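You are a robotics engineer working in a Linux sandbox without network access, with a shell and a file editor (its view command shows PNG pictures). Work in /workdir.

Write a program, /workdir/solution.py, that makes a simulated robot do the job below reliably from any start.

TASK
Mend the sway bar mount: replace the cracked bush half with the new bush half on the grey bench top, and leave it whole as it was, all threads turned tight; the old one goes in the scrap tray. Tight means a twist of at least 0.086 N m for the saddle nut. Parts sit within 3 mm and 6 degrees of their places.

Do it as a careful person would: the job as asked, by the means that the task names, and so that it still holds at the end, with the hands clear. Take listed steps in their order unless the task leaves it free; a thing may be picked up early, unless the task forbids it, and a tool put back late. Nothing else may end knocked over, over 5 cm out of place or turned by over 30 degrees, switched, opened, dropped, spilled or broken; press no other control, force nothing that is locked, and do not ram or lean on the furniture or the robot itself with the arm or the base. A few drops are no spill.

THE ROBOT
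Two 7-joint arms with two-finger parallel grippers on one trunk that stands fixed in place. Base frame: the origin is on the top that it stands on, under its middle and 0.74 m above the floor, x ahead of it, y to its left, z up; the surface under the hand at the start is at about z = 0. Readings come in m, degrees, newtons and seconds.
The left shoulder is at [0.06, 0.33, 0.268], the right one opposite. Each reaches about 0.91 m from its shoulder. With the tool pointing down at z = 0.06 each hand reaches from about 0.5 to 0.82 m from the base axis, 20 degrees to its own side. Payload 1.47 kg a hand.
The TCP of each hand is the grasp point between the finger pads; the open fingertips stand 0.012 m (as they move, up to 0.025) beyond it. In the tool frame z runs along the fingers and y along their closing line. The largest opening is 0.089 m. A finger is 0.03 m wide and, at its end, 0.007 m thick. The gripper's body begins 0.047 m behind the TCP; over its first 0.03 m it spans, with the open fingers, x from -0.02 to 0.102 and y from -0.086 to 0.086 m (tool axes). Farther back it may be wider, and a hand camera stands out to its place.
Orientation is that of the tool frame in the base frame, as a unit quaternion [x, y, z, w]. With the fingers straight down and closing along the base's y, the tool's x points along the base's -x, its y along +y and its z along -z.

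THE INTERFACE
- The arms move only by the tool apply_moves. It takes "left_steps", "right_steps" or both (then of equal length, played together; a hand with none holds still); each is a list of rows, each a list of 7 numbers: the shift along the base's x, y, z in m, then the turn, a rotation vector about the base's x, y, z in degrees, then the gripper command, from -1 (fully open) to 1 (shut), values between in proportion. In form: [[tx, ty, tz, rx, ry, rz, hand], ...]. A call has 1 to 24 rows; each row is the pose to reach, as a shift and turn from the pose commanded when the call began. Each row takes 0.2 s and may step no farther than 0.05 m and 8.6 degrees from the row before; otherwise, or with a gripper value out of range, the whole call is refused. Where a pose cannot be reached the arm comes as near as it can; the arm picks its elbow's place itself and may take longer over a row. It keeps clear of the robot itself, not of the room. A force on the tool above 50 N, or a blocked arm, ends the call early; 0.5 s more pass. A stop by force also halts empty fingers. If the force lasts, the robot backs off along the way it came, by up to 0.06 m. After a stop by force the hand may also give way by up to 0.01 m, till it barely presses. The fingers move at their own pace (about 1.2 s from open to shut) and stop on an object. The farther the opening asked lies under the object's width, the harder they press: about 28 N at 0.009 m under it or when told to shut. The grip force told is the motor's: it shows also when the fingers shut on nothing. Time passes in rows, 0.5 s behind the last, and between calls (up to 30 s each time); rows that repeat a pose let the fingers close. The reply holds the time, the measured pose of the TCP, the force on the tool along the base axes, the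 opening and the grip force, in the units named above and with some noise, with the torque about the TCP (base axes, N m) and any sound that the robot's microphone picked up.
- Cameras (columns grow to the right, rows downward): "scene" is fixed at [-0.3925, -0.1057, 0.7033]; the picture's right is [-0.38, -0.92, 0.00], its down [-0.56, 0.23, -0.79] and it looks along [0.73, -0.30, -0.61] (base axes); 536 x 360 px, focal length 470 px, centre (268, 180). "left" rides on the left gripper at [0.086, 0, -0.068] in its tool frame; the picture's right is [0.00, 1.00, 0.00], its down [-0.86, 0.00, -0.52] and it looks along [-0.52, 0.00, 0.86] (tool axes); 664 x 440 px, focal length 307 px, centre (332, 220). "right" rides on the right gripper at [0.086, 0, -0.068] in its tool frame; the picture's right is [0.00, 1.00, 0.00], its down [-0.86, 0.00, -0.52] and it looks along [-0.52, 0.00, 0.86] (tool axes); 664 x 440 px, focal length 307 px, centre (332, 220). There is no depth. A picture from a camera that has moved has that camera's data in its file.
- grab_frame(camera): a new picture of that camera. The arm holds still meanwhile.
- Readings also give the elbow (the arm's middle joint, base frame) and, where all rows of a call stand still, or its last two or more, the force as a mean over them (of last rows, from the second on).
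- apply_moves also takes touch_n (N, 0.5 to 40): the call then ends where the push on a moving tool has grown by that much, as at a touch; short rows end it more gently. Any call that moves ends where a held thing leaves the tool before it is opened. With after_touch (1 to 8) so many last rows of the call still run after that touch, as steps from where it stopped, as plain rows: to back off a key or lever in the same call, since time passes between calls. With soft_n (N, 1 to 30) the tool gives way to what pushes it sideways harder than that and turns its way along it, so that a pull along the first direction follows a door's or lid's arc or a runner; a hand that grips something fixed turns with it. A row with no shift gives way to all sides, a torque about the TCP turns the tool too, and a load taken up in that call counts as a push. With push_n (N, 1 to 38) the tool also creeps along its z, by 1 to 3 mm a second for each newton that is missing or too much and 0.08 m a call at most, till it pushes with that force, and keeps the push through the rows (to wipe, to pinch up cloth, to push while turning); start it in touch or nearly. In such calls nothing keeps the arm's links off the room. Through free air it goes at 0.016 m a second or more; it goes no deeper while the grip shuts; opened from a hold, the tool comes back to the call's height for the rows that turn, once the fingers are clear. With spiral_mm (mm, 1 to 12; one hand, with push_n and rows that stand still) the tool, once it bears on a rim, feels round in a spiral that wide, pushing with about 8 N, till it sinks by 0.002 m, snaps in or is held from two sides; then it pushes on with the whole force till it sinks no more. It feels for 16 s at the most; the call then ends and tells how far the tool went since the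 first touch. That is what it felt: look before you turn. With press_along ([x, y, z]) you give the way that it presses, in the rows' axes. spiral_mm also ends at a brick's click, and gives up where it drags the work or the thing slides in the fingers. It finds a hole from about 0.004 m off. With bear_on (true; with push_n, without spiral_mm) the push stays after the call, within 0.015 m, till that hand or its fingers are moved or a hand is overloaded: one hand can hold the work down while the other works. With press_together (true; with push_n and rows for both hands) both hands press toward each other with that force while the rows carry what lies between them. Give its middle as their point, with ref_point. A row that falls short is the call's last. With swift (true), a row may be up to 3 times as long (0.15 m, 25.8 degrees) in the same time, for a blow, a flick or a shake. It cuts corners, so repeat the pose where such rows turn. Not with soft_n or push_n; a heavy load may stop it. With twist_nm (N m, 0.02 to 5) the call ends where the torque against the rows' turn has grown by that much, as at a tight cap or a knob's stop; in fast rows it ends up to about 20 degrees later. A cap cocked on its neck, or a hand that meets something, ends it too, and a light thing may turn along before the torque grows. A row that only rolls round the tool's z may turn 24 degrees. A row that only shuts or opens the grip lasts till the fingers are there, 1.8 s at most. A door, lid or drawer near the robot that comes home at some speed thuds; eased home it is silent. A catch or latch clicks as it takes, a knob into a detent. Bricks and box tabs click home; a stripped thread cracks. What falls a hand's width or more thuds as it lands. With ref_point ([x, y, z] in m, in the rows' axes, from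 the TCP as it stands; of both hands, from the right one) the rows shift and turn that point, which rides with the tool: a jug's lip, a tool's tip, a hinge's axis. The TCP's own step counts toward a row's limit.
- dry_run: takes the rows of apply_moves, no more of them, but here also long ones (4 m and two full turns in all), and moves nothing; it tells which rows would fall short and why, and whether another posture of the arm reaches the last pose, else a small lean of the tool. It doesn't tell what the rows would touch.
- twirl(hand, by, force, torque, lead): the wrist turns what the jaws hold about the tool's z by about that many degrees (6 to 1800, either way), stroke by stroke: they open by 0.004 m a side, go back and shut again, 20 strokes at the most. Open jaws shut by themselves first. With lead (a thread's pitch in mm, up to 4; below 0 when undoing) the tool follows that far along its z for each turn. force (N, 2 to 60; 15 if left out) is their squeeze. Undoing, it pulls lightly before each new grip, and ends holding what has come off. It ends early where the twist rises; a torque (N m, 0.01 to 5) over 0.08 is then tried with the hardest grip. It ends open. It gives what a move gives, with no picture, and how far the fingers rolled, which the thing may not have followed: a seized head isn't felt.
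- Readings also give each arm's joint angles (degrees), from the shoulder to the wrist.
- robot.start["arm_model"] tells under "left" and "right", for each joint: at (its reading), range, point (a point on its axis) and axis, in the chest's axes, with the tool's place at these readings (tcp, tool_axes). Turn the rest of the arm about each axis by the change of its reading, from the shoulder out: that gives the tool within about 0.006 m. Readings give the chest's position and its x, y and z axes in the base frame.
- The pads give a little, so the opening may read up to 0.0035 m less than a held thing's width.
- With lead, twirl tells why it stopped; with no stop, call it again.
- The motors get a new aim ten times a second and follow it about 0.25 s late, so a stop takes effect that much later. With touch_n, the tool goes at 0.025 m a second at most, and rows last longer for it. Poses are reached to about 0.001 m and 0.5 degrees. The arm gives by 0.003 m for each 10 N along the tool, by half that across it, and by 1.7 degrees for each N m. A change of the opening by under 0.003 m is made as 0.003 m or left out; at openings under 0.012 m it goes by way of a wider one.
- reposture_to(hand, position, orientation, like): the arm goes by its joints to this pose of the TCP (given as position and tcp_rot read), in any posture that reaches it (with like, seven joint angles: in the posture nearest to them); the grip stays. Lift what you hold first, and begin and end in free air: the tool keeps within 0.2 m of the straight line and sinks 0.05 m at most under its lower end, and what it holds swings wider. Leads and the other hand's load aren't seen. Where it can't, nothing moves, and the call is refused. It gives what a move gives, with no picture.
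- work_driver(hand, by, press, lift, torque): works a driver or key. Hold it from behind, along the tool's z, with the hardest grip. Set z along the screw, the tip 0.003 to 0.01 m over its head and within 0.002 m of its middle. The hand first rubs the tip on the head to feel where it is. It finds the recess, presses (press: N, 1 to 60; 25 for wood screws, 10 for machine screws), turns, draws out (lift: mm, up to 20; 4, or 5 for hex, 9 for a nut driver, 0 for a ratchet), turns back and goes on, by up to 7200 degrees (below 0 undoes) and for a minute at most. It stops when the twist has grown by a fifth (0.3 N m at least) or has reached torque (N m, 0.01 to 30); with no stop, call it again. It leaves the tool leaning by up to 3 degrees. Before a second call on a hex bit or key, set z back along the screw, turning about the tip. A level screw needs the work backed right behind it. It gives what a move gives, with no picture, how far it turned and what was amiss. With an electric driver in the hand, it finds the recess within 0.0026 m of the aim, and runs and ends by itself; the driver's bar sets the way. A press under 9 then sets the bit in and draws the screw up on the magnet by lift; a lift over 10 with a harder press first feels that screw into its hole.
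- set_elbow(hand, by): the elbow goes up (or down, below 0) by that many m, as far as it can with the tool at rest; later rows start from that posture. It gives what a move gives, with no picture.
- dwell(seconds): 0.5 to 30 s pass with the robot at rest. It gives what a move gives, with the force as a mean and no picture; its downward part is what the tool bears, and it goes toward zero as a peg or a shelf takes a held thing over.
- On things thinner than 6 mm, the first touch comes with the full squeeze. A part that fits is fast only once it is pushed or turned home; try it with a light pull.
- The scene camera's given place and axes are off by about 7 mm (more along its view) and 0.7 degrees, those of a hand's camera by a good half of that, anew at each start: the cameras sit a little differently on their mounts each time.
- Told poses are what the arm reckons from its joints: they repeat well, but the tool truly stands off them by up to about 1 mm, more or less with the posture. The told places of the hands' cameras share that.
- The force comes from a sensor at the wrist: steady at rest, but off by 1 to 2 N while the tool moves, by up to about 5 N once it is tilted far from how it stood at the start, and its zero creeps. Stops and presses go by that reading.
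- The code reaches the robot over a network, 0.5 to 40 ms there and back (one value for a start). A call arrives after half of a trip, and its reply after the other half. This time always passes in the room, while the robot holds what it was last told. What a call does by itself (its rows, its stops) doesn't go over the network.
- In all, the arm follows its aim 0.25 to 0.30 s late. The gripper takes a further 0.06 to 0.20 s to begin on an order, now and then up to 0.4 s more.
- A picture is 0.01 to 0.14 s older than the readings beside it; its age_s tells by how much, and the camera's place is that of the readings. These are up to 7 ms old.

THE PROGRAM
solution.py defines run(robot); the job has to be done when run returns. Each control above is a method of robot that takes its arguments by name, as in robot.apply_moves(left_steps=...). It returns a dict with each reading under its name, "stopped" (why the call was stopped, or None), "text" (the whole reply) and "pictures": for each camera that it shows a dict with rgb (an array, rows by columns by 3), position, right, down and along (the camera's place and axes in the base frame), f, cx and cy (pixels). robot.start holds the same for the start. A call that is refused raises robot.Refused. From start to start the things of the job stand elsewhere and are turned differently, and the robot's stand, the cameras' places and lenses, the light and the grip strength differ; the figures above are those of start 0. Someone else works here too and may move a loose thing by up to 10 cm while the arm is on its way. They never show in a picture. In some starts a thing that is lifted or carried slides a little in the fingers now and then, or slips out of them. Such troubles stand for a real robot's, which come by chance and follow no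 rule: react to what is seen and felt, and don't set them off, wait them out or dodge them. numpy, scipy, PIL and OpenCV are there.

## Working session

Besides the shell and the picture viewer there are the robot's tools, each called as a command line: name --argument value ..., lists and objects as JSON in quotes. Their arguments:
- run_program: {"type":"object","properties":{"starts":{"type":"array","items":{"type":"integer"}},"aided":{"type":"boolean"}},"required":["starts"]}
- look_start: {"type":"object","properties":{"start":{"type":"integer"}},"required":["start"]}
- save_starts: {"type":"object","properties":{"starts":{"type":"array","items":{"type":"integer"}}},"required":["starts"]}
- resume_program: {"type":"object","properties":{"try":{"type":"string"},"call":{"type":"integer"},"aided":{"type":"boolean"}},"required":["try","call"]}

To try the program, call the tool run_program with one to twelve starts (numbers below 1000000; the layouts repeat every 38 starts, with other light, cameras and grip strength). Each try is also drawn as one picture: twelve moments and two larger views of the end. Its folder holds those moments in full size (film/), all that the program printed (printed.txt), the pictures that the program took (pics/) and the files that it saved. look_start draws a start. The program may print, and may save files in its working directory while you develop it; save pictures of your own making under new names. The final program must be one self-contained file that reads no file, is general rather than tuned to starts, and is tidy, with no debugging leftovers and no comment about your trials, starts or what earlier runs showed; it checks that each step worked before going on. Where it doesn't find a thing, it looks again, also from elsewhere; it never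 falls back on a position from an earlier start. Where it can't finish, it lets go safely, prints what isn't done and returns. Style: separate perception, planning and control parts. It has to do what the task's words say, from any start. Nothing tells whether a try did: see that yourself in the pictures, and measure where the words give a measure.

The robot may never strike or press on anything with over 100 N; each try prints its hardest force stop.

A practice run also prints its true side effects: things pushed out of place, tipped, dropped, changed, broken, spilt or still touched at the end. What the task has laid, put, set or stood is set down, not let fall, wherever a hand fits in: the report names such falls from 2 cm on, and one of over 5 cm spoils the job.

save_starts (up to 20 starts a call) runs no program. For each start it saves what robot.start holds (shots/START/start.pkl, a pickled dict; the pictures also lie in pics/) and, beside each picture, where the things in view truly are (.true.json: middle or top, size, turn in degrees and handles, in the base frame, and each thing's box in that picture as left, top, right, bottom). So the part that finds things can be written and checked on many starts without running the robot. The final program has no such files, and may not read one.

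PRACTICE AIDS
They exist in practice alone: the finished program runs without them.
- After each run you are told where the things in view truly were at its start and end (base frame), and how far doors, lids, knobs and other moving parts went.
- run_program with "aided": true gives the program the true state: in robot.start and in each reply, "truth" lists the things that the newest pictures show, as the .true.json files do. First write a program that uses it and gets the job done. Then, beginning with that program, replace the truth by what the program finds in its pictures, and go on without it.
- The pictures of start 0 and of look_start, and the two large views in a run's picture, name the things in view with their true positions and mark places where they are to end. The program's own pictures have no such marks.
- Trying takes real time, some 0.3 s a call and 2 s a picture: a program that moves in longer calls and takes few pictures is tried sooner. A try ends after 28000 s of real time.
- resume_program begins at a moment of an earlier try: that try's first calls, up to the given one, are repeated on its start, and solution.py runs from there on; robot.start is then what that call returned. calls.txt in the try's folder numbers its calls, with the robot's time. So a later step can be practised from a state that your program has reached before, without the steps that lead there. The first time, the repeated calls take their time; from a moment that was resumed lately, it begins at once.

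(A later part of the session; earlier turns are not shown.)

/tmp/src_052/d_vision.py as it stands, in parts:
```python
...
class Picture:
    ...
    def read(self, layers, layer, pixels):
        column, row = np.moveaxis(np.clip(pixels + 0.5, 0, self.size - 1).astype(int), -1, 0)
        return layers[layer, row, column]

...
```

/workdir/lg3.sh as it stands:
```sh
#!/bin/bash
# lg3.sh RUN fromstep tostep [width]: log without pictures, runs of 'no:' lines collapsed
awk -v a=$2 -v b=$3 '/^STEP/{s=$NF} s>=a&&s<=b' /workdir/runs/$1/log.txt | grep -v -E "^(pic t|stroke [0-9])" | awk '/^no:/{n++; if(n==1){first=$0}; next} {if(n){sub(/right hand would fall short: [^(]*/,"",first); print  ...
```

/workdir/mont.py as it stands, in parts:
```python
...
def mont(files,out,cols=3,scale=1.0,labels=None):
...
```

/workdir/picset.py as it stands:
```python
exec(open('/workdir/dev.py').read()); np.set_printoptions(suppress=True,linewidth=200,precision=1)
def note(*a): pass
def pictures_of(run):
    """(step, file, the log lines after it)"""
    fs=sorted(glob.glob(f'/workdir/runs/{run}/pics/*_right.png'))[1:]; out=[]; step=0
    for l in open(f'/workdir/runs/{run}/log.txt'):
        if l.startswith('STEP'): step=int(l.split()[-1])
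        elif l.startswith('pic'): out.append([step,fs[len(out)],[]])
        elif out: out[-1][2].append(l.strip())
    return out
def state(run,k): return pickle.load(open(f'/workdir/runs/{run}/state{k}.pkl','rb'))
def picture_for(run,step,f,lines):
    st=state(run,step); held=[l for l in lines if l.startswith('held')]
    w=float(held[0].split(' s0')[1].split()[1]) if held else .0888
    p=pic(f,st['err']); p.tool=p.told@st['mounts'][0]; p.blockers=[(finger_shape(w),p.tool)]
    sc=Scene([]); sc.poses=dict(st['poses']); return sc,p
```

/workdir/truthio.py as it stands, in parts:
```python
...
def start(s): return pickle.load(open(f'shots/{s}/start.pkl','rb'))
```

```bash
cd /workdir; ls; ls runs 2>/dev/null | tail -10; ./lg3.sh 053_start27 9 10 220 | head -70
```

```text
T.py
build.sh
cal1.py
cal2.py
cal3.py
cal4.py
cal5.py
cal6.py
cal7.py
crop.py
dev.py
devdrop.py
devmodels.py
devnote.py
devvis.py
dims.py
dims_fit.py
dropset.py
droptest.py
ed.py
err3.npy
exp1.py
exp_lib.py
exp_survey.py
expbar.py
fitdims.py
geo.py
heldset.py
kin.py
kt.py
lay.py
lg.sh
lg2.sh
lg3.sh
lib0.py
mont.py
parksim.py
pics
picset.py
probe_head.py
re1.py
re2.py
re3.py
resume.py
runs
shots
solution.py
src
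start0
stateset.py
summ.py
t1.py
t2.py
t3.py
t4.py
t5.py
t6.py
t7.py
t8.py
truthio.py
052_start23
053_start10
053_start12
053_start15
053_start20
053_start27
053_start29
053_start32
053_start35
x20
STEP fit the new half 419.8 9
19x no: [0.1098, -0.007, 0.0416] 82 (row 7: the arm would meet the robot's body; short by 0.019 m and 0.0 degrees; no clear posture reaches the last pose from here; it does with the tool turned by [-14.0, 4.0, 0.0] degre
new half [ 0.109  -0.0069  0.0287] y73.2 t0.0 e0.86 c1.00 n186 s0.91
grip new half 0.0408 24.8 [-0.2, -0.2, 2.8] -98.1341 [0.3, -0.1, 1.9]
held new half [ 0.1695 -0.0531  0.0386] y159.4 t0.1 e0.83 c1.00 n123 s0.89 0.0408 [-0.2, 0.1, 0.0, -4.7, 2.6, 1.7]
down touch [0.2, -1.1, 0.2] [-0.7, -0.4, 0.6]
new half [ 0.1694 -0.0529  0.0286] y160.0 t0.0 e0.90 c1.00 n187 s0.93
posture elbow left elbow left [-133.3, -26.7, 73.3, 94.4, -154.5, -93.2, 89.8]
new half [ 0.1697 -0.0532  0.0285] y160.0 t0.0 e0.88 c1.00 n186 s0.92
grip new half 0.0408 24.4 [0.4, -0.1, 2.6] -58.3737 [0.7, 0.4, 2.1]
held new half [0.1703 0.1699 0.1027] y-90.0 t0.5 e0.83 c0.98 n123 s0.88 0.0408 [0.5, 0.1, -0.0, -0.9, 4.6, 1.1]
slide -0.585
stand [ 0.1705  0.17   -0.    ] y-90.2 t0.1 e0.66 c0.98 n390 s0.77 [-0.3, 0.4, -0.1, -2.3, -3.1, -1.7]
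down done [0.5704, 0.2344, 0.5419] [-0.2, 0.0, -0.8]
held new half [0.1709 0.1703 0.0595] y-90.1 t0.2 e0.85 c0.99 n123 s0.90 0.0408 [-0.1, -0.0, -0.0, -0.5, 4.8, 0.5]
slide -0.6431
stand [1.709e-01 1.702e-01 1.000e-04] y-90.0 t0.1 e0.60 c0.98 n327 s0.73 [0.5, 0.2, 0.1, -0.4, 0.1, 2.5]
in line [-0.1, 0.1, 10.8] [-0.3475, 0.059, -0.0773]
stand [ 0.1707  0.1699 -0.    ] y-90.0 t0.2 e0.69 c0.95 n684 s0.78 [-0.3, -0.3, -0.1, 2.8, -1.0, 0.3]
measured new half [0.1748 0.1702 0.0489] y-89.8 t0.7 e0.83 c1.00 n363 s0.89 [-0.5, 4.1, 0.2] [-0.7, 0.3, 0.2]
MISHAP the new half does not sit right
stand [0.1705 0.1703 0.0003] y-90.0 t0.2 e0.76 c0.90 n280 s0.81 [-0.2, 0.4, 0.3, 1.0, 4.0, 0.7]
new half [0.1752 0.1706 0.0493] y-90.2 t0.9 e0.82 c0.96 n145 s0.87
grip new half 0.044 27.6 [-0.04, 0.07, 0.19] -47.2368 [0.1354, 0.0428, 0.2678]
MISHAP the new half is stuck
stand [0.1705 0.17   0.0003] y-90.0 t0.2 e0.77 c0.88 n276 s0.80 [0.0297, -0.294, 0.0602, -0.3241, 0.2657, 0.0359]
new half [0.1755 0.1705 0.0494] y-90.1 t0.9 e0.82 c0.97 n147 s0.87
grip new half 0.044 27.6 [-0.49, 0.07, 0.4] -47.0812 [0.1721, 0.1631, -0.0029]
MISHAP the new half is stuck
stand [0.1704 0.17   0.0003] y-90.0 t0.2 e0.77 c0.90 n267 s0.81 [-0.1645, -0.0299, -0.0385, 0.3314, 0.1363, -0.4483]
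new half [0.1752 0.1706 0.0495] y-90.2 t0.9 e0.86 c0.97 n146 s0.89
grip new half 0.044 27.9 [-0.25, 0.04, 0.29] -47.2044 [0.1203, -0.3551, 0.0656]
MISHAP the new half is stuck
stand [0.1705 0.1701 0.0003] y-90.0 t0.2 e0.76 c0.89 n269 s0.81 [0.2, 0.1, -0.0, 0.2, -0.3, 0.8]
new half [0.1753 0.1706 0.0495] y-90.2 t0.9 e0.84 c0.97 n146 s0.89
grip new half 0.044 27.5 [-0.27, 0.04, 0.0] -47.1912 [0.1, -0.0, -0.6]
MISHAP the new half is stuck
stand [0.1707 0.1697 0.0003] y-90.0 t0.2 e0.79 c0.89 n277 s0.82 [0.1522, -0.3633, 0.0388, -0.4808, -0.0493, -0.3243]
new half [0.1755 0.1704 0.0497] y-90.2 t0.8 e0.85 c0.96 n146 s0.89
grip new half 0.044 28.0 [-0.39, 0.22, 0.08] -47.2133 [0.0231, 0.4087, 0.1551]
MISHAP the new half is stuck
stand [0.1705 0.1699 0.0002] y-90.0 t0.2 e0.76 c0.89 n268 s0.80 [-0.1372, 0.1548, -0.0741, 0.2217, 0.2179, -0.195]
new half [0.1754 0.1704 0.0497] y-90.1 t0.9 e0.85 c0.98 n146 s0.89
grip new half 0.044 27.9 [-0.22, -0.09, 0.16] -47.0838 [0.1125, 0.1096, 0.0275]
MISHAP the new half is stuck
stand [0.1705 0.17   0.0003] y-90.0 t0.2 e0.77 c0.88 n264 s0.81 [-0.0747, 0.0686, 0.0279, 0.0094, 0.0139, -0.2415]
new half [0.1753 0.1706 0.0498] y-90.2 t0.8 e0.85 c0.97 n146 s0.89
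grip new half 0.044 27.6 [-0.25, 0.04, 0.24] -47.204 [-0.0646, -0.121, 0.5414]
!! blocked stopped in row 6 (right hand): the arm was blocked; the commanded pose is now the measured one []
J right [0.1752, 0.1706, 0.0479] 1 -47 [-71.8, -68.6, 113.3, 77.3, -116.9, -74.3, 129.3]
MISHAP the new half is stuck
stand [0.1705 0.1704 0.0003] y-90.0 t0.2 e0.74 c0.89 n269 s0.79 [0.1, 0.4, -0.0, 0.2, -0.2, 0.6]
new half [0.1754 0.1709 0.0499] y-90.2 t0.8 e0.86 c0.97 n146 s0.90
grip new half 0.044 27.5 [-0.27, 0.09, 0.14] -47.1848 [-0.0221, -0.0199, -0.1214]
MISHAP the new half is stuck
stand [0.1705 0.1699 0.0002] y-90.0 t0.2 e0.76 c0.89 n271 s0.81 [-0.0189, -0.4496, -0.0359, -0.0162, 0.0201, -0.4365]
new half [0.1753 0.1705 0.0499] y-90.2 t0.8 e0.84 c0.97 n147 s0.89
grip new half 0.044 28.1 [-0.16, -0.16, 0.3] -47.2399 [0.1896, -0.3282, 0.0298]
MISHAP the new half is stuck
```

```bash
cd /workdir; cat dev.py | head -60; cat mont.py; cat > /tmp/a.py <<'E'
exec(open('/workdir/picset.py').read())
for s,f,l in pictures_of('053_start27'):
    if s==9: print(f[-18:],[x[:70] for x in l if not x.startswith('no:')][:3])
E
python3 /tmp/a.py | head -14
```

```text
import glob,json,time,pickle,sys
for _f in sorted(glob.glob('/workdir/src/[a-z]*_*.py')): exec(compile(open(_f).read(),_f,'exec'))
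from mont import mont
def shot(f):
    c=json.load(open(f.replace('.png','.json'))); c={k:np.array(v) for k,v in c.items()}; c['rgb']=cv2.imread(f)[...,::-1].copy(); return c
CAM=pose_of([.0865,0,-.068],Rot.from_matrix(np.column_stack([[0,1,0],[-.857,0,-.515],[-.515,0,.857]])).as_matrix())
def pic(f,err=None,w=.0888):
    p=Picture(shot(f) if isinstance(f,str) else f,err)
    if abs(p.focal-306.6)<.2: p.blockers=[(finger_shape(w),p.told@np.linalg.inv(CAM))]
    return p
def overlay(pic,bodies,s=2,box=None,gamma=1.4):
    im=(255*(pic.rgb/255)**(1/gamma)).astype('u1'); im=cv2.resize(im,None,fx=s,fy=s,interpolation=cv2.INTER_CUBIC)
    allp=[]
    for i,(sh,po) in enumerate(bodies):
        p,w=pic.outline(sh,po,bodies[:i]+bodies[i+1:])
        uv=pic.project(p); allp.append(uv)
        for u,v in (uv+.5)*s-.5: cv2.circle(im,(int(round(u)),int(round(v))),1,[(0,255,0),(0,255,255),(255,0,255),(80,120,255),(255,255,255)][i%5],-1)
    if isinstance(box,str):
        a=np.vstack(allp); box=np.r_[np.maximum(a.min(0)-20,0),a.max(0)+20].astype(int)
    if box is not None: im=im[box[1]*s:box[3]*s,box[0]*s:box[2]*s]
    return im
def show(s):
    if s is None: return 'None'
    return '%s yaw %.1f tilt %.1f  e %.2f c %.2f n %d s %.2f'%(s.pose[:3,3].round(4),bearing(s.pose[:,0]),math.degrees(math.acos(np.clip(s.pose[2,2],-1,1))),s.edges,s.colour,s.count,s.score)
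import sys,numpy as np
from PIL import Image,ImageDraw
def mont(files,out,cols=3,scale=1.0,labels=None):
    ims=[Image.open(f).convert('RGB') if isinstance(f,str) else Image.fromarray(f) for f in files]
    w=int(max(i.width for i in ims)*scale);h=int(max(i.height for i in ims)*scale)
    rows=(len(ims)+cols-1)//cols
    M=Image.new('RGB',(w*cols,h*rows))
    for k,i in enumerate(ims):
        i=i.resize((int(i.width*scale),int(i.height*scale)),Image.LANCZOS)
        ImageDraw.Draw(i).text((3,3),str(labels[k]) if labels else str(k),fill=(0,255,0))
        M.paste(i,((k%cols)*w,(k//cols)*h))
    M.save(out)
pics/276_right.png ['new half [ 0.109  -0.0069  0.0287] y73.2 t0.0 e0.86 c1.00 n186 s0.91', 'grip new half 0.0408 24.8 [-0.2, -0.2, 2.8] -98.1341 [0.3, -0.1, 1.9]']
pics/284_right.png ['held new half [ 0.1695 -0.0531  0.0386] y159.4 t0.1 e0.83 c1.00 n123 s', 'down touch [0.2, -1.1, 0.2] [-0.7, -0.4, 0.6]']
pics/289_right.png ['new half [ 0.1694 -0.0529  0.0286] y160.0 t0.0 e0.90 c1.00 n187 s0.93', 'posture elbow left elbow left [-133.3, -26.7, 73.3, 94.4, -154.5, -93.']
pics/297_right.png ['new half [ 0.1697 -0.0532  0.0285] y160.0 t0.0 e0.88 c1.00 n186 s0.92', 'grip new half 0.0408 24.4 [0.4, -0.1, 2.6] -58.3737 [0.7, 0.4, 2.1]']
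pics/304_right.png ['held new half [0.1703 0.1699 0.1027] y-90.0 t0.5 e0.83 c0.98 n123 s0.8', 'slide -0.585', 'stand [ 0.1705  0.17   -0.    ] y-90.2 t0.1 e0.66 c0.98 n390 s0.77 [-0']
pics/308_right.png ['held new half [0.1709 0.1703 0.0595] y-90.1 t0.2 e0.85 c0.99 n123 s0.9', 'slide -0.6431', 'stand [1.709e-01 1.702e-01 1.000e-04] y-90.0 t0.1 e0.60 c0.98 n327 s0.']
pics/313_right.png []
pics/317_right.png ['stand [ 0.1707  0.1699 -0.    ] y-90.0 t0.2 e0.69 c0.95 n684 s0.78 [-0', 'measured new half [0.1748 0.1702 0.0489] y-89.8 t0.7 e0.83 c1.00 n363 ', 'MISHAP the new half does not sit right']
pics/323_right.png ['stand [0.1705 0.1703 0.0003] y-90.0 t0.2 e0.76 c0.90 n280 s0.81 [-0.2,', 'new half [0.1752 0.1706 0.0493] y-90.2 t0.9 e0.82 c0.96 n145 s0.87', 'grip new half 0.044 27.6 [-0.04, 0.07, 0.19] -47.2368 [0.1354, 0.0428,']
pics/337_right.png ['stand [0.1705 0.17   0.0003] y-90.0 t0.2 e0.77 c0.88 n276 s0.80 [0.029', 'new half [0.1755 0.1705 0.0494] y-90.1 t0.9 e0.82 c0.97 n147 s0.87', 'grip new half 0.044 27.6 [-0.49, 0.07, 0.4] -47.0812 [0.1721, 0.1631, ']
pics/352_right.png ['stand [0.1704 0.17   0.0003] y-90.0 t0.2 e0.77 c0.90 n267 s0.81 [-0.16', 'new half [0.1752 0.1706 0.0495] y-90.2 t0.9 e0.86 c0.97 n146 s0.89', 'grip new half 0.044 27.9 [-0.25, 0.04, 0.29] -47.2044 [0.1203, -0.3551']
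pics/366_right.png ['stand [0.1705 0.1701 0.0003] y-90.0 t0.2 e0.76 c0.89 n269 s0.81 [0.2, ', 'new half [0.1753 0.1706 0.0495] y-90.2 t0.9 e0.84 c0.97 n146 s0.89', 'grip new half 0.044 27.5 [-0.27, 0.04, 0.0] -47.1912 [0.1, -0.0, -0.6]']
pics/381_right.png ['stand [0.1707 0.1697 0.0003] y-90.0 t0.2 e0.79 c0.89 n277 s0.82 [0.152', 'new half [0.1755 0.1704 0.0497] y-90.2 t0.8 e0.85 c0.96 n146 s0.89', 'grip new half 0.044 28.0 [-0.39, 0.22, 0.08] -47.2133 [0.0231, 0.4087,']
pics/395_right.png ['stand [0.1705 0.1699 0.0002] y-90.0 t0.2 e0.76 c0.89 n268 s0.80 [-0.13', 'new half [0.1754 0.1704 0.0497] y-90.1 t0.9 e0.85 c0.98 n146 s0.89', 'grip new half 0.044 27.9 [-0.22, -0.09, 0.16] -47.0838 [0.1125, 0.1096']
```

```bash
cd /workdir; cat > /tmp/a.py <<'E'
exec(open('/workdir/picset.py').read())
R='/workdir/runs/053_start27/pics/'
ims=[]
for n in ('308','313','317','323'):
    im=cv2.imread(R+n+'_right.png')[...,::-1]
    im=(255*(im/255)**(1/1.4)).astype('u1')
    ims.append(cv2.resize(im[80:380,150:520],None,fx=2,fy=2,interpolation=cv2.INTER_CUBIC))
mont(ims,'/tmp/m.png',2)
E
python3 /tmp/a.py; sed -n 300,322p runs/053_start27/calls.txt; tail -30 runs/053_start27/printed.txt | cut -c1-200; ls runs/053_start27
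```

```text
300 508.5 s apply_moves
301 508.5 s dry_run
302 510.2 s apply_moves
303 511.0 s apply_moves
304 512.2 s apply_moves
305 513.6 s apply_moves
306 514.4 s apply_moves
307 515.1 s apply_moves
308 515.3 s dry_run
309 515.4 s dry_run
310 516.5 s apply_moves
311 516.6 s grab_frame
312 518.3 s apply_moves
313 520.3 s apply_moves
314 522.3 s apply_moves
315 522.3 s dry_run
316 524.0 s apply_moves
317 524.8 s apply_moves
318 526.0 s apply_moves
319 527.4 s apply_moves
320 528.1 s apply_moves
321 528.9 s apply_moves
322 529.1 s dry_run
MISHAP the first nut left the fingers
MISHAP the new half does not sit right
MISHAP the new half is stuck
MISHAP the new half is stuck
MISHAP the new half is stuck
MISHAP the new half is stuck
MISHAP the new half is stuck
MISHAP the new half is stuck
MISHAP the new half is stuck
MISHAP the new half is stuck
MISHAP the new half is stuck
Stopped: the new half is stuck. Not done: fit the new half; fit the bar; fit the upper half; fit the clamp; tighten the first nut; tighten the second nut; check the mount.
calls.txt
film
film.png
log.txt
pics
printed.txt
solution.py
state0.pkl
state1.pkl
state2.pkl
state3.pkl
state4.pkl
state5.pkl
state6.pkl
state7.pkl
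state8.pkl
state9.pkl
```

View /tmp/m.png

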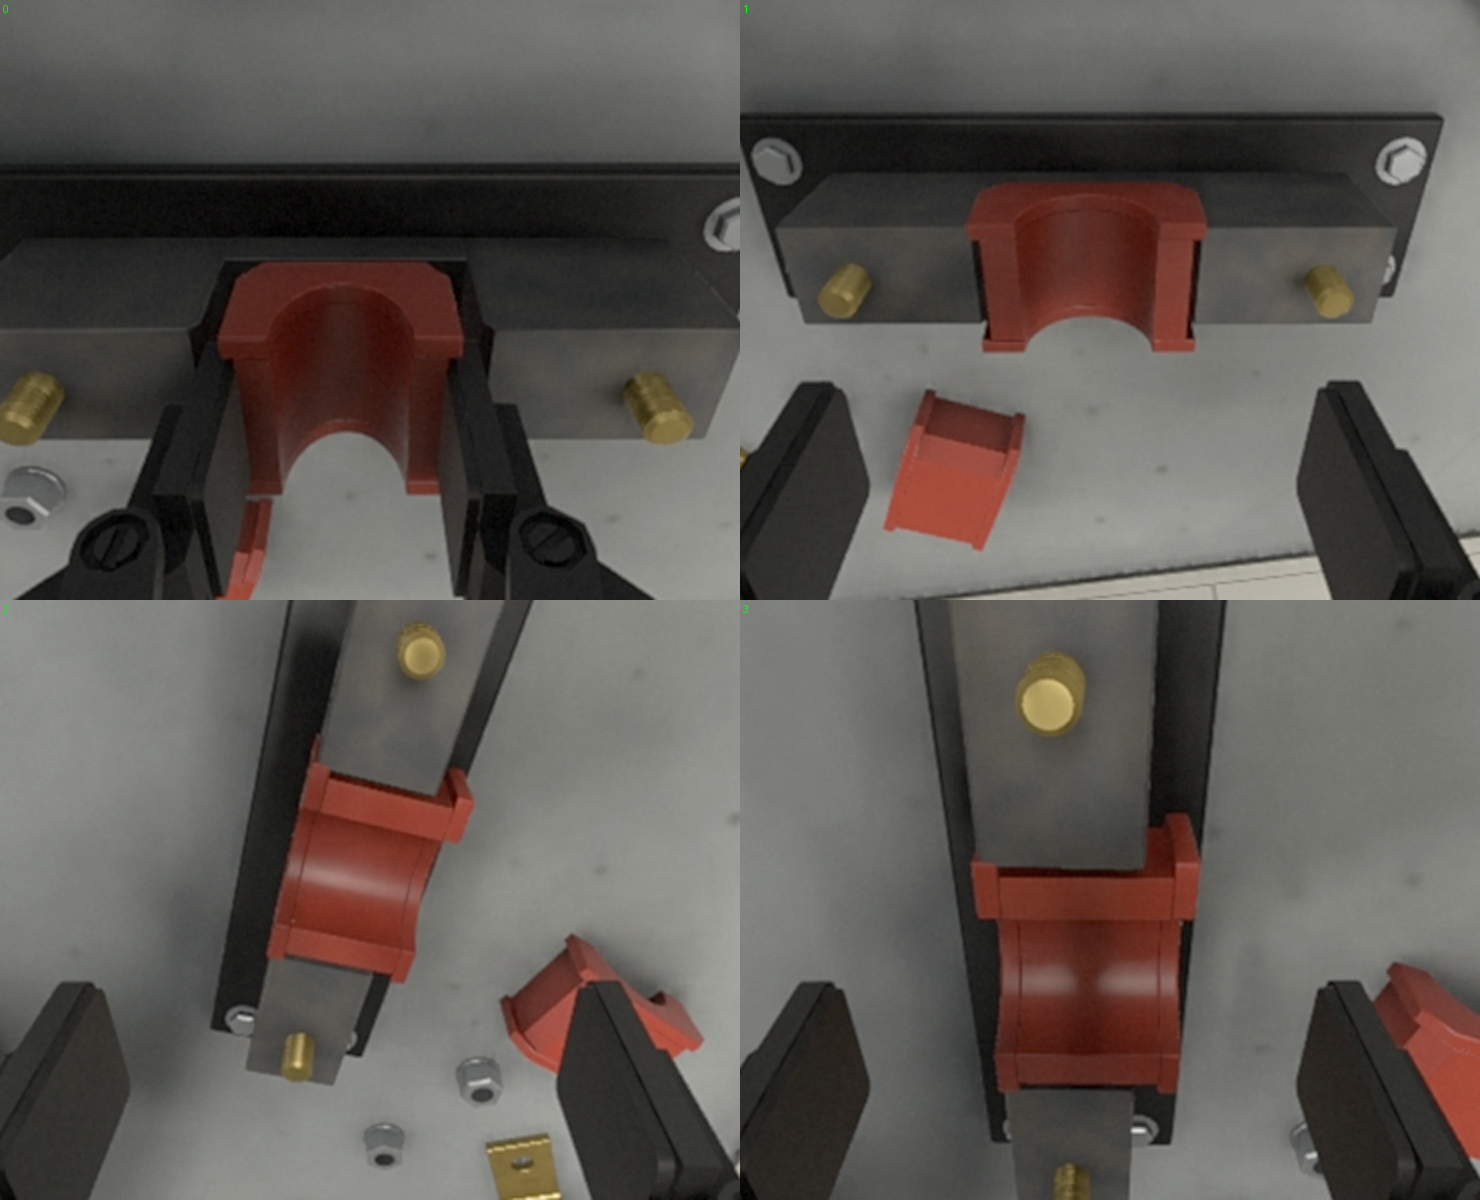

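```bash
cd /workdir; awk '/^STEP/{s=$NF} s==9' runs/053_start27/log.txt | grep -E "^(pic|in line|held|down)" | head -16 | cut -c1-120; awk '$2>440 && $2<475 && $4!="dry_run"' runs/053_start27/calls.txt; cat truthio.py; cat devdrop.py; awk '/^STEP/{s=$NF} s==9' runs/039_start12/log.txt | grep -v "^no:" | head -24 | cut -c1-170
```

```text
pic t=425.7 real=478
pic t=436.5 real=487
held new half [ 0.1695 -0.0531  0.0386] y159.4 t0.1 e0.83 c1.00 n123 s0.89 0.0408 [-0.2, 0.1, 0.0, -4.7, 2.6, 1.7]
down touch [0.2, -1.1, 0.2] [-0.7, -0.4, 0.6]
pic t=442.5 real=493
pic t=460.0 real=505
pic t=472.1 real=517
held new half [0.1703 0.1699 0.1027] y-90.0 t0.5 e0.83 c0.98 n123 s0.88 0.0408 [0.5, 0.1, -0.0, -0.9, 4.6, 1.1]
down done [0.5704, 0.2344, 0.5419] [-0.2, 0.0, -0.8]
pic t=479.1 real=524
held new half [0.1709 0.1703 0.0595] y-90.1 t0.2 e0.85 c0.99 n123 s0.90 0.0408 [-0.1, -0.0, -0.0, -0.5, 4.8, 0.5]
in line [-0.1, 0.1, 10.8] [-0.3475, 0.059, -0.0773]
pic t=483.1 real=528
pic t=485.9 real=531
pic t=489.0 real=534
pic t=502.8 real=548
249 441.3 s apply_moves
250 442.5 s apply_moves
251 442.5 s grab_frame
253 447.9 s apply_moves
254 455.4 s reposture_to
257 460.0 s apply_moves
258 460.1 s grab_frame
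259 462.2 s apply_moves
260 464.6 s apply_moves
261 466.5 s apply_moves
263 467.8 s apply_moves
264 472.1 s apply_moves
265 472.2 s grab_frame
266 473.5 s apply_moves
import json,glob,pickle,numpy as np
def things(s):
    out=[]
    for f in sorted(glob.glob(f'shots/{s}/pics/*.true.json')):
        for t in json.load(open(f))['things']:
            c=t.get('centre',t.get('top'))
            if not any(o['name']==t['name'] and o.get('centre',o.get('top'))==c for o in out): out.append(t)
    return out
def start(s): return pickle.load(open(f'shots/{s}/start.pkl','rb'))
import os as _os, pickle as _pk
_rng=np.random.default_rng(int.from_bytes(_os.urandom(4),'little')); _DROPS=[]
DROP_P,DROP_MAX=0.3,5
_carry=Hand.carry
def _truth(hand,name):
    word={'first nut':'saddle nut','second nut':'saddle nut','clamp':'saddle clamp','bar':'bar stub','cracked half':'cracked bush half'}.get(name,'bush half')
    t=hand._shot.get('truth') or []
    t=t.get('things',t) if isinstance(t,dict) else t
    return [(o['centre'],o['yaw'],o['tilt']) for o in t if o['name']==word]
def _dropping(self,places_for):
    name=self.hold.name
    if len(_DROPS)>=DROP_MAX or _DROPS.count(name)>=1 or _rng.random()>DROP_P: return _carry(self,places_for)
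    plan=self.planner.delivery(self.hold,places_for(self.hold),self.arm.aim,self.arm.wound)
    if not plan: return None
    place,route=plan
    self.lift_to(route[0])
    rows=filled([self.arm.aim]+thinned([self.arm.aim]+route),0.02,8.0)
    k=int(_rng.integers(0,len(rows)+1)); _DROPS.append(name)
    if k>3: self.expect(self.arm.follow(rows[:k-3],0.02))
    rows=(rows[max(k-3,0):k+1]+[rows[min(k,len(rows)-1)]]*2)
    n=min(k,3)//2
    self.arm.play(rows+rows[-1:]*4,[0]*n+[self.gape]*(len(rows)-n+4))
    self.arm.open_to(0)
    self.scene.poses[name]=self.arm.pose@self.hold.pose
    note('DROP',name,self.scene.middle(name))
    self.hold=None; self.missing=name
    self.arm.open_to(FULL_OPENING); self.withdraw()
    pics=[]; c=self.scene.middle(name)
    for z,strain in ((0.2,0),(0.2,70),(0.2,-70)):
        if self.go_to(self.view_over(c,z,strain)):
            self._shot=self.arm.robot.grab_frame(camera='right'); s=self._shot['pictures']['right']
            pics.append((s,self.arm.picture(self.scene.camera_error,s).tool))
    tr=_truth(self,name); note('TRUTH',tr)
    _pk.dump(dict(name=name,pics=pics,poses=self.scene.poses,err=self.scene.camera_error,truth=tr),open(f'drop{len(_DROPS)}.pkl','wb'))
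    raise Mishap(f'the {name} was dropped')
Hand.carry=_dropping
STEP fit the new half 341.6 9
posture elbow left [-133.4, -26.5, 73.5, 94.3, -154.6, -93.3, 89.7]
pic t=364.4 real=433
new half [ 0.0148 -0.2056  0.0286] y133.4 t0.0 e0.87 c0.97 n171 s0.90
pic t=369.1 real=439
new half [ 0.0142 -0.2059  0.0285] y133.2 t0.0 e0.84 c0.93 n171 s0.87
grip new half 0.0488 22.9 [1.2, -0.7, 4.2] 55.5671 [1.7, 0.7, 2.2]
pic t=383.4 real=453
held new half [ 0.2843 -0.28    0.0385] y-19.8 t0.3 e0.79 c1.00 n136 s0.86 0.0465 [0.8, -0.3, -0.0, 2.4, 1.8, -6.0]
down touch [0.2, 0.6, 0.9] [-0.2, -0.4, 0.7]
pic t=389.2 real=459
new half [ 0.2844 -0.2803  0.0286] y-20.5 t0.0 e0.84 c0.99 n171 s0.89
refused elbow right it found no way there; nothing moved
posture elbow left [44.5, 29.5, -107.9, 94.6, -151.7, -94.6, 86.3]
pic t=395.2 real=464
new half [ 0.2845 -0.2806  0.0284] y-20.5 t0.0 e0.87 c1.00 n186 s0.91
grip new half 0.042 23.3 [-0.0, -0.5, 3.3] -2.913 [0.8, -0.2, 1.8]
pic t=409.7 real=479
held new half [0.1691 0.0701 0.0986] y90.4 t2.1 e0.81 c0.97 n136 s0.86 0.042 [0.9, -0.2, 3.1, 0.6, 37.1, -0.8]
stand [0.1696 0.0703 0.    ] y-89.9 t0.1 e0.66 c0.99 n382 s0.77
offset [-0.0, 0.2, -0.0, 0.0, -0.6, -0.3]
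down done [0.179, 0.1142, -0.0958] [0.2, -0.1, -0.4]
pic t=416.4 real=486
held new half [0.1694 0.0705 0.0565] y90.3 t0.3 e0.81 c0.97 n136 s0.86 0.042 [0.2, -0.0, -0.0, 0.5, 0.9, 1.2]
```

```bash
cd /workdir; sed -n 264,280p runs/053_start27/calls.txt; cp solution.py /tmp/sol_053.py; cat > solution.py <<'E'
import numpy as np
def tr(r,label):
    t=r.get('truth') or []
    t=t.get('things',t) if isinstance(t,dict) else t
    print(label,r.get('clock'),r.get('right_position'),r.get('right_opening'),r.get('right_force'),[(o['centre'],o.get('yaw'),o.get('tilt'),o.get('size')) for o in t if o['name']=='bush half' and o['centre'][2]>.025])
def run(robot):
    tr(robot.start,'start')
    tr(robot.grab_frame(camera='right'),'pic')
    g=1-2*0.0732/0.0889
    r=robot.apply_moves(right_steps=[[0,0,0,0,0,0,g]]); tr(r,'open')
    tr(robot.grab_frame(camera='right'),'pic')
    robot.dwell(seconds=2)
    tr(robot.grab_frame(camera='right'),'pic')
E
```

```text
264 472.1 s apply_moves
265 472.2 s grab_frame
266 473.5 s apply_moves
267 478.1 s apply_moves
268 479.1 s apply_moves
269 479.1 s grab_frame
270 480.8 s apply_moves
271 481.8 s apply_moves
272 481.8 s dry_run
273 483.1 s apply_moves
274 483.2 s grab_frame
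275 483.3 s dry_run
276 485.9 s apply_moves
277 485.9 s grab_frame
278 486.9 s apply_moves
279 487.7 s apply_moves
280 487.9 s dry_run
```

resume_program --try "053_start27" --call 269 --aided true

```text
start 27: the program ran to its end; ended at 483 s after 5 calls; force stops 0; side effects: none; picture: runs/054_start27/film.png
truly, at the start (base frame, m): bush half middle [0.109, -0.007, 0.014], turned -107.0 degrees; bar stub middle [0.17, 0.17, 0.048], turned -90.0 degrees; bush half middle [0.17, 0.17, 0.063], turned -90.0 degrees; saddle clamp middle [0.17, 0.17, 0.066], turned -90.0 degrees; saddle nut middle [0.17, 0.236, 0.061], turned -90.0 degrees; saddle nut middle [0.17, 0.104, 0.061], turned -90.0 degrees; tray top [0.236, -0.177, 0.004], turned -73.0 degrees; leaflet middle [0.464, 0.248, 0.133], turned -79.0 degrees; scrap tray middle [0.236, -0.177, 0.015], turned -73.0 degrees
truly, at the end (base frame, m): 
start 479.1 [0.1706, 0.1703, 0.0746] 0.0408 [-0.2, 0.1, -0.8] []
pic None None None None []
open 480.5 [0.1705, 0.1703, 0.0745] 0.0732 [0.0, 0.1, -0.3] []
pic None None None None []
pic None None None None []
```

```bash
cd /workdir; cat > solution.py <<'E'
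import numpy as np
def tr(r,label):
    print(label,[k for k in r if 'truth' in k],str(r.get('truth'))[:600])
def run(robot):
    tr(robot.start,'start')
    tr(robot.grab_frame(camera='right'),'pic')
    g=1-2*0.0732/0.0889
    r=robot.apply_moves(right_steps=[[0,0,0,0,0,0,g]])
    tr(robot.grab_frame(camera='right'),'pic')
E
ls runs/054_start27/pics | tail -8; cat > /tmp/a.py <<'E'
exec(open('/workdir/picset.py').read())
fs=sorted(glob.glob('/workdir/runs/054_start27/pics/*_right.png'))[-3:]
ims=[]
for f in fs:
    im=cv2.imread(f)[...,::-1]
    im=(255*(im/255)**(1/1.4)).astype('u1')
    ims.append(cv2.resize(im[160:380,200:460],None,fx=2,fy=2,interpolation=cv2.INTER_CUBIC))
mont(ims,'/tmp/m.png',3)
E
python3 /tmp/a.py
```

```text
309_right.json
309_right.png
310_right.json
310_right.png
312_right.json
312_right.png
314_right.json
314_right.png
```

View /tmp/m.png

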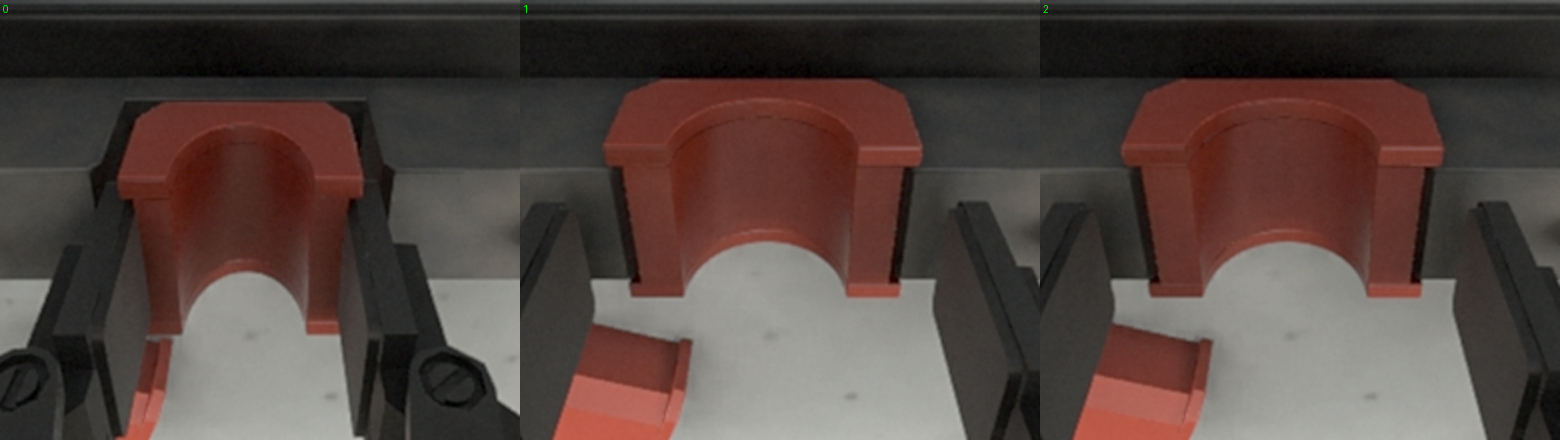

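```bash
cd /workdir; cat > solution.py <<'E'
def run(robot):
    print({k:v for k,v in robot.start.items() if k.startswith('right') or k in('clock','text')})
    r=robot.grab_frame(camera='right')
    print(list(r), str(r.get('truth'))[:900])
E
```

```text
(no output)
```

resume_program --try "053_start27" --call 270 --aided true

```text
start 27: the program ran to its end; ended at 481 s after 1 calls; force stops 0; side effects: none; picture: runs/055_start27/film.png
truly, at the start (base frame, m): bush half middle [0.109, -0.007, 0.014], turned -107.0 degrees; bar stub middle [0.17, 0.17, 0.048], turned -90.0 degrees; bush half middle [0.17, 0.17, 0.063], turned -90.0 degrees; saddle clamp middle [0.17, 0.17, 0.066], turned -90.0 degrees; saddle nut middle [0.17, 0.236, 0.061], turned -90.0 degrees; saddle nut middle [0.17, 0.104, 0.061], turned -90.0 degrees; tray top [0.236, -0.177, 0.004], turned -73.0 degrees; leaflet middle [0.464, 0.248, 0.133], turned -79.0 degrees; scrap tray middle [0.236, -0.177, 0.015], turned -73.0 degrees
truly, at the end (base frame, m): 
{'text': "clock: 480.8\nleft_position: [-0.3149, 0.4685, 0.5195]\nleft_tcp_rot: [0.93, -0.367, 0.001, -0.002]\nleft_force: [0.6, 0.2, -0.1]\nleft_mean force: [0.46, 0.12, -0.09]\nleft_wrist_torque: [-0.02, 0.1, 0.0]\nleft_opening: 0.0888\nleft_finger_force: 0.0\nleft_joint angles: [-136.2, -3.1, -22.2, 70.3, -1.0, 112.7, 158.2]\nleft_elbow: [0.023, 0.338, 0.5629]\nright_position: [0.1706, 0.1702, 0.0744]\nright_tcp_rot: [0.0, 1.0, -0.001, 0.003]\nright_force: [0.0, -0.2, 0.0]\nright_mean force: [-0.11, 0.08, -0.35]\nright_wrist_torque: [0.02, -0.01, 0.0]\nright_opening: 0.0732\nright_finger_force: 0.2\nright_joint angles: [-70.7, -65.2, 113.4, 77.2, -120.7, -74.8, 41.5]\nright_elbow: [0.015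, -0.0552, 0.3722]\nright joints allow a turn about the tool's z of: [0.0, -250.0]\nchest position: [-0.0001, 0.0, 0.268]\nchest axes: [[1.0, 0.0, 0.0], [0.0, 1.0, 0.0], [0.0, 0.0, 1.0]]\nstops so far: 1", 'clock': 480.8, 'right_position': [0.1706, 0.1702, 0.0744], 'right_tcp_rot': [0.0, 1.0, -0.001, 0.003], 'right_force': [0.0, -0.2, 0.0], 'right_mean force': [-0.11, 0.08, -0.35], 'right_wrist_torque': [0.02, -0.01, 0.0], 'right_opening': 0.0732, 'right_finger_force': 0.2, 'right_joint angles': [-70.7, -65.2, 113.4, 77.2, -120.7, -74.8, 41.5], 'right_elbow': [0.015, -0.0552, 0.3722], "right joints allow a turn about the tool's z of": [0.0, -250.0]}
['stopped', 'text', 'taken', 'truth', 'pictures'] []
```

```bash
cd /workdir; cat > /tmp/a.py <<'E'
exec(open('/workdir/picset.py').read())
fs=sorted(glob.glob('/workdir/runs/055_start27/pics/*_right.png'))[-2:]+sorted(glob.glob('/workdir/runs/054_start27/pics/*_right.png'))[-2:-1]
print(fs)
ims=[]
for f in fs:
    im=cv2.imread(f)[...,::-1]
    im=(255*(im/255)**(1/1.4)).astype('u1')
    ims.append(cv2.resize(im[160:380,200:460],None,fx=2,fy=2,interpolation=cv2.INTER_CUBIC))
mont(ims,'/tmp/m.png',3)
E
python3 /tmp/a.py
```

```text
['/workdir/runs/055_start27/pics/312_right.png', '/workdir/runs/054_start27/pics/312_right.png']
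```

View /tmp/m.png

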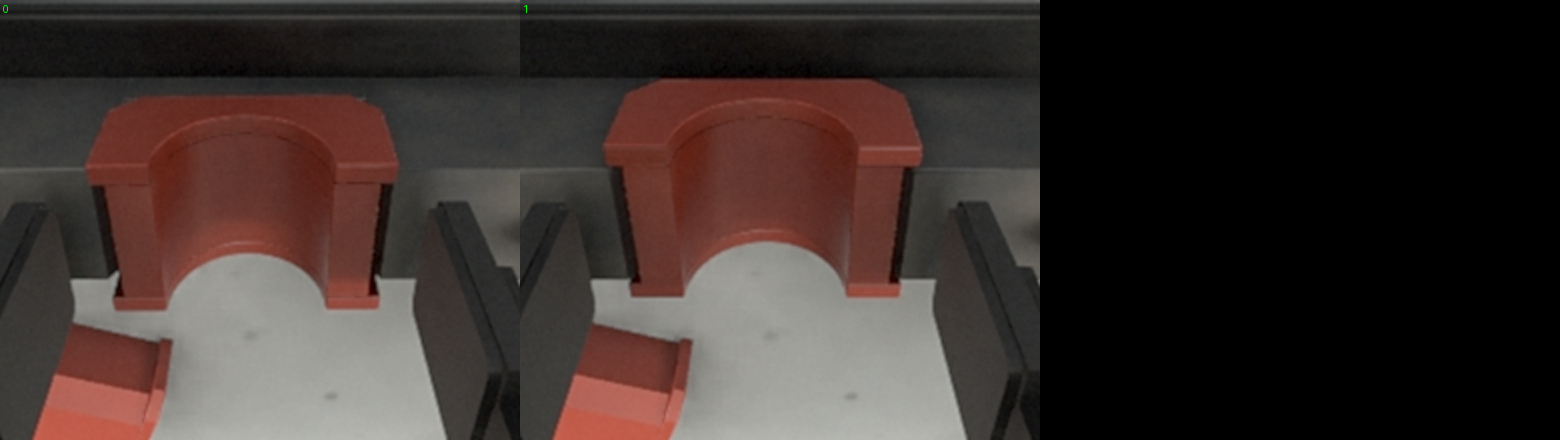

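```bash
cd /workdir; cat > solution.py <<'E'
import time
def run(robot):
    time.sleep(0.3)
    robot.grab_frame(camera='right')
    robot.dwell(seconds=1.5)
    robot.grab_frame(camera='right')
    g=1-2*0.0732/0.0889
    r=robot.apply_moves(right_steps=[[0,0,0,0,0,0,g]])
    robot.grab_frame(camera='right')
E
cat > /tmp/show.py <<'E'
exec(open('/workdir/picset.py').read())
fs=sum((sorted(glob.glob(f'/workdir/runs/{r}*/pics/*_right.png'))[-int(sys.argv[1]):] for r in sys.argv[2:]),[])
ims=[]
for f in fs:
    im=cv2.imread(f)[...,::-1]
    im=(255*(im/255)**(1/1.4)).astype('u1')
    ims.append(cv2.resize(im[170:360,220:440],None,fx=1.6,fy=1.6,interpolation=cv2.INTER_CUBIC))
mont(ims,'/tmp/m.png',min(len(ims),4))
E
```

```text
(no output)
```

resume_program --try "053_start27" --call 269

```text
start 27: the program ran to its end; ended at 483 s after 5 calls; force stops 0; side effects: none; picture: runs/056_start27/film.png
truly, at the start (base frame, m): bush half middle [0.109, -0.007, 0.014], turned -107.0 degrees; bar stub middle [0.17, 0.17, 0.048], turned -90.0 degrees; bush half middle [0.17, 0.17, 0.063], turned -90.0 degrees; saddle clamp middle [0.17, 0.17, 0.066], turned -90.0 degrees; saddle nut middle [0.17, 0.236, 0.061], turned -90.0 degrees; saddle nut middle [0.17, 0.104, 0.061], turned -90.0 degrees; tray top [0.236, -0.177, 0.004], turned -73.0 degrees; leaflet middle [0.464, 0.248, 0.133], turned -79.0 degrees; scrap tray middle [0.236, -0.177, 0.015], turned -73.0 degrees
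truly, at the end (base frame, m):
```

```bash
cd /workdir; python3 /tmp/show.py 3 056
```

```text
(no output)
```

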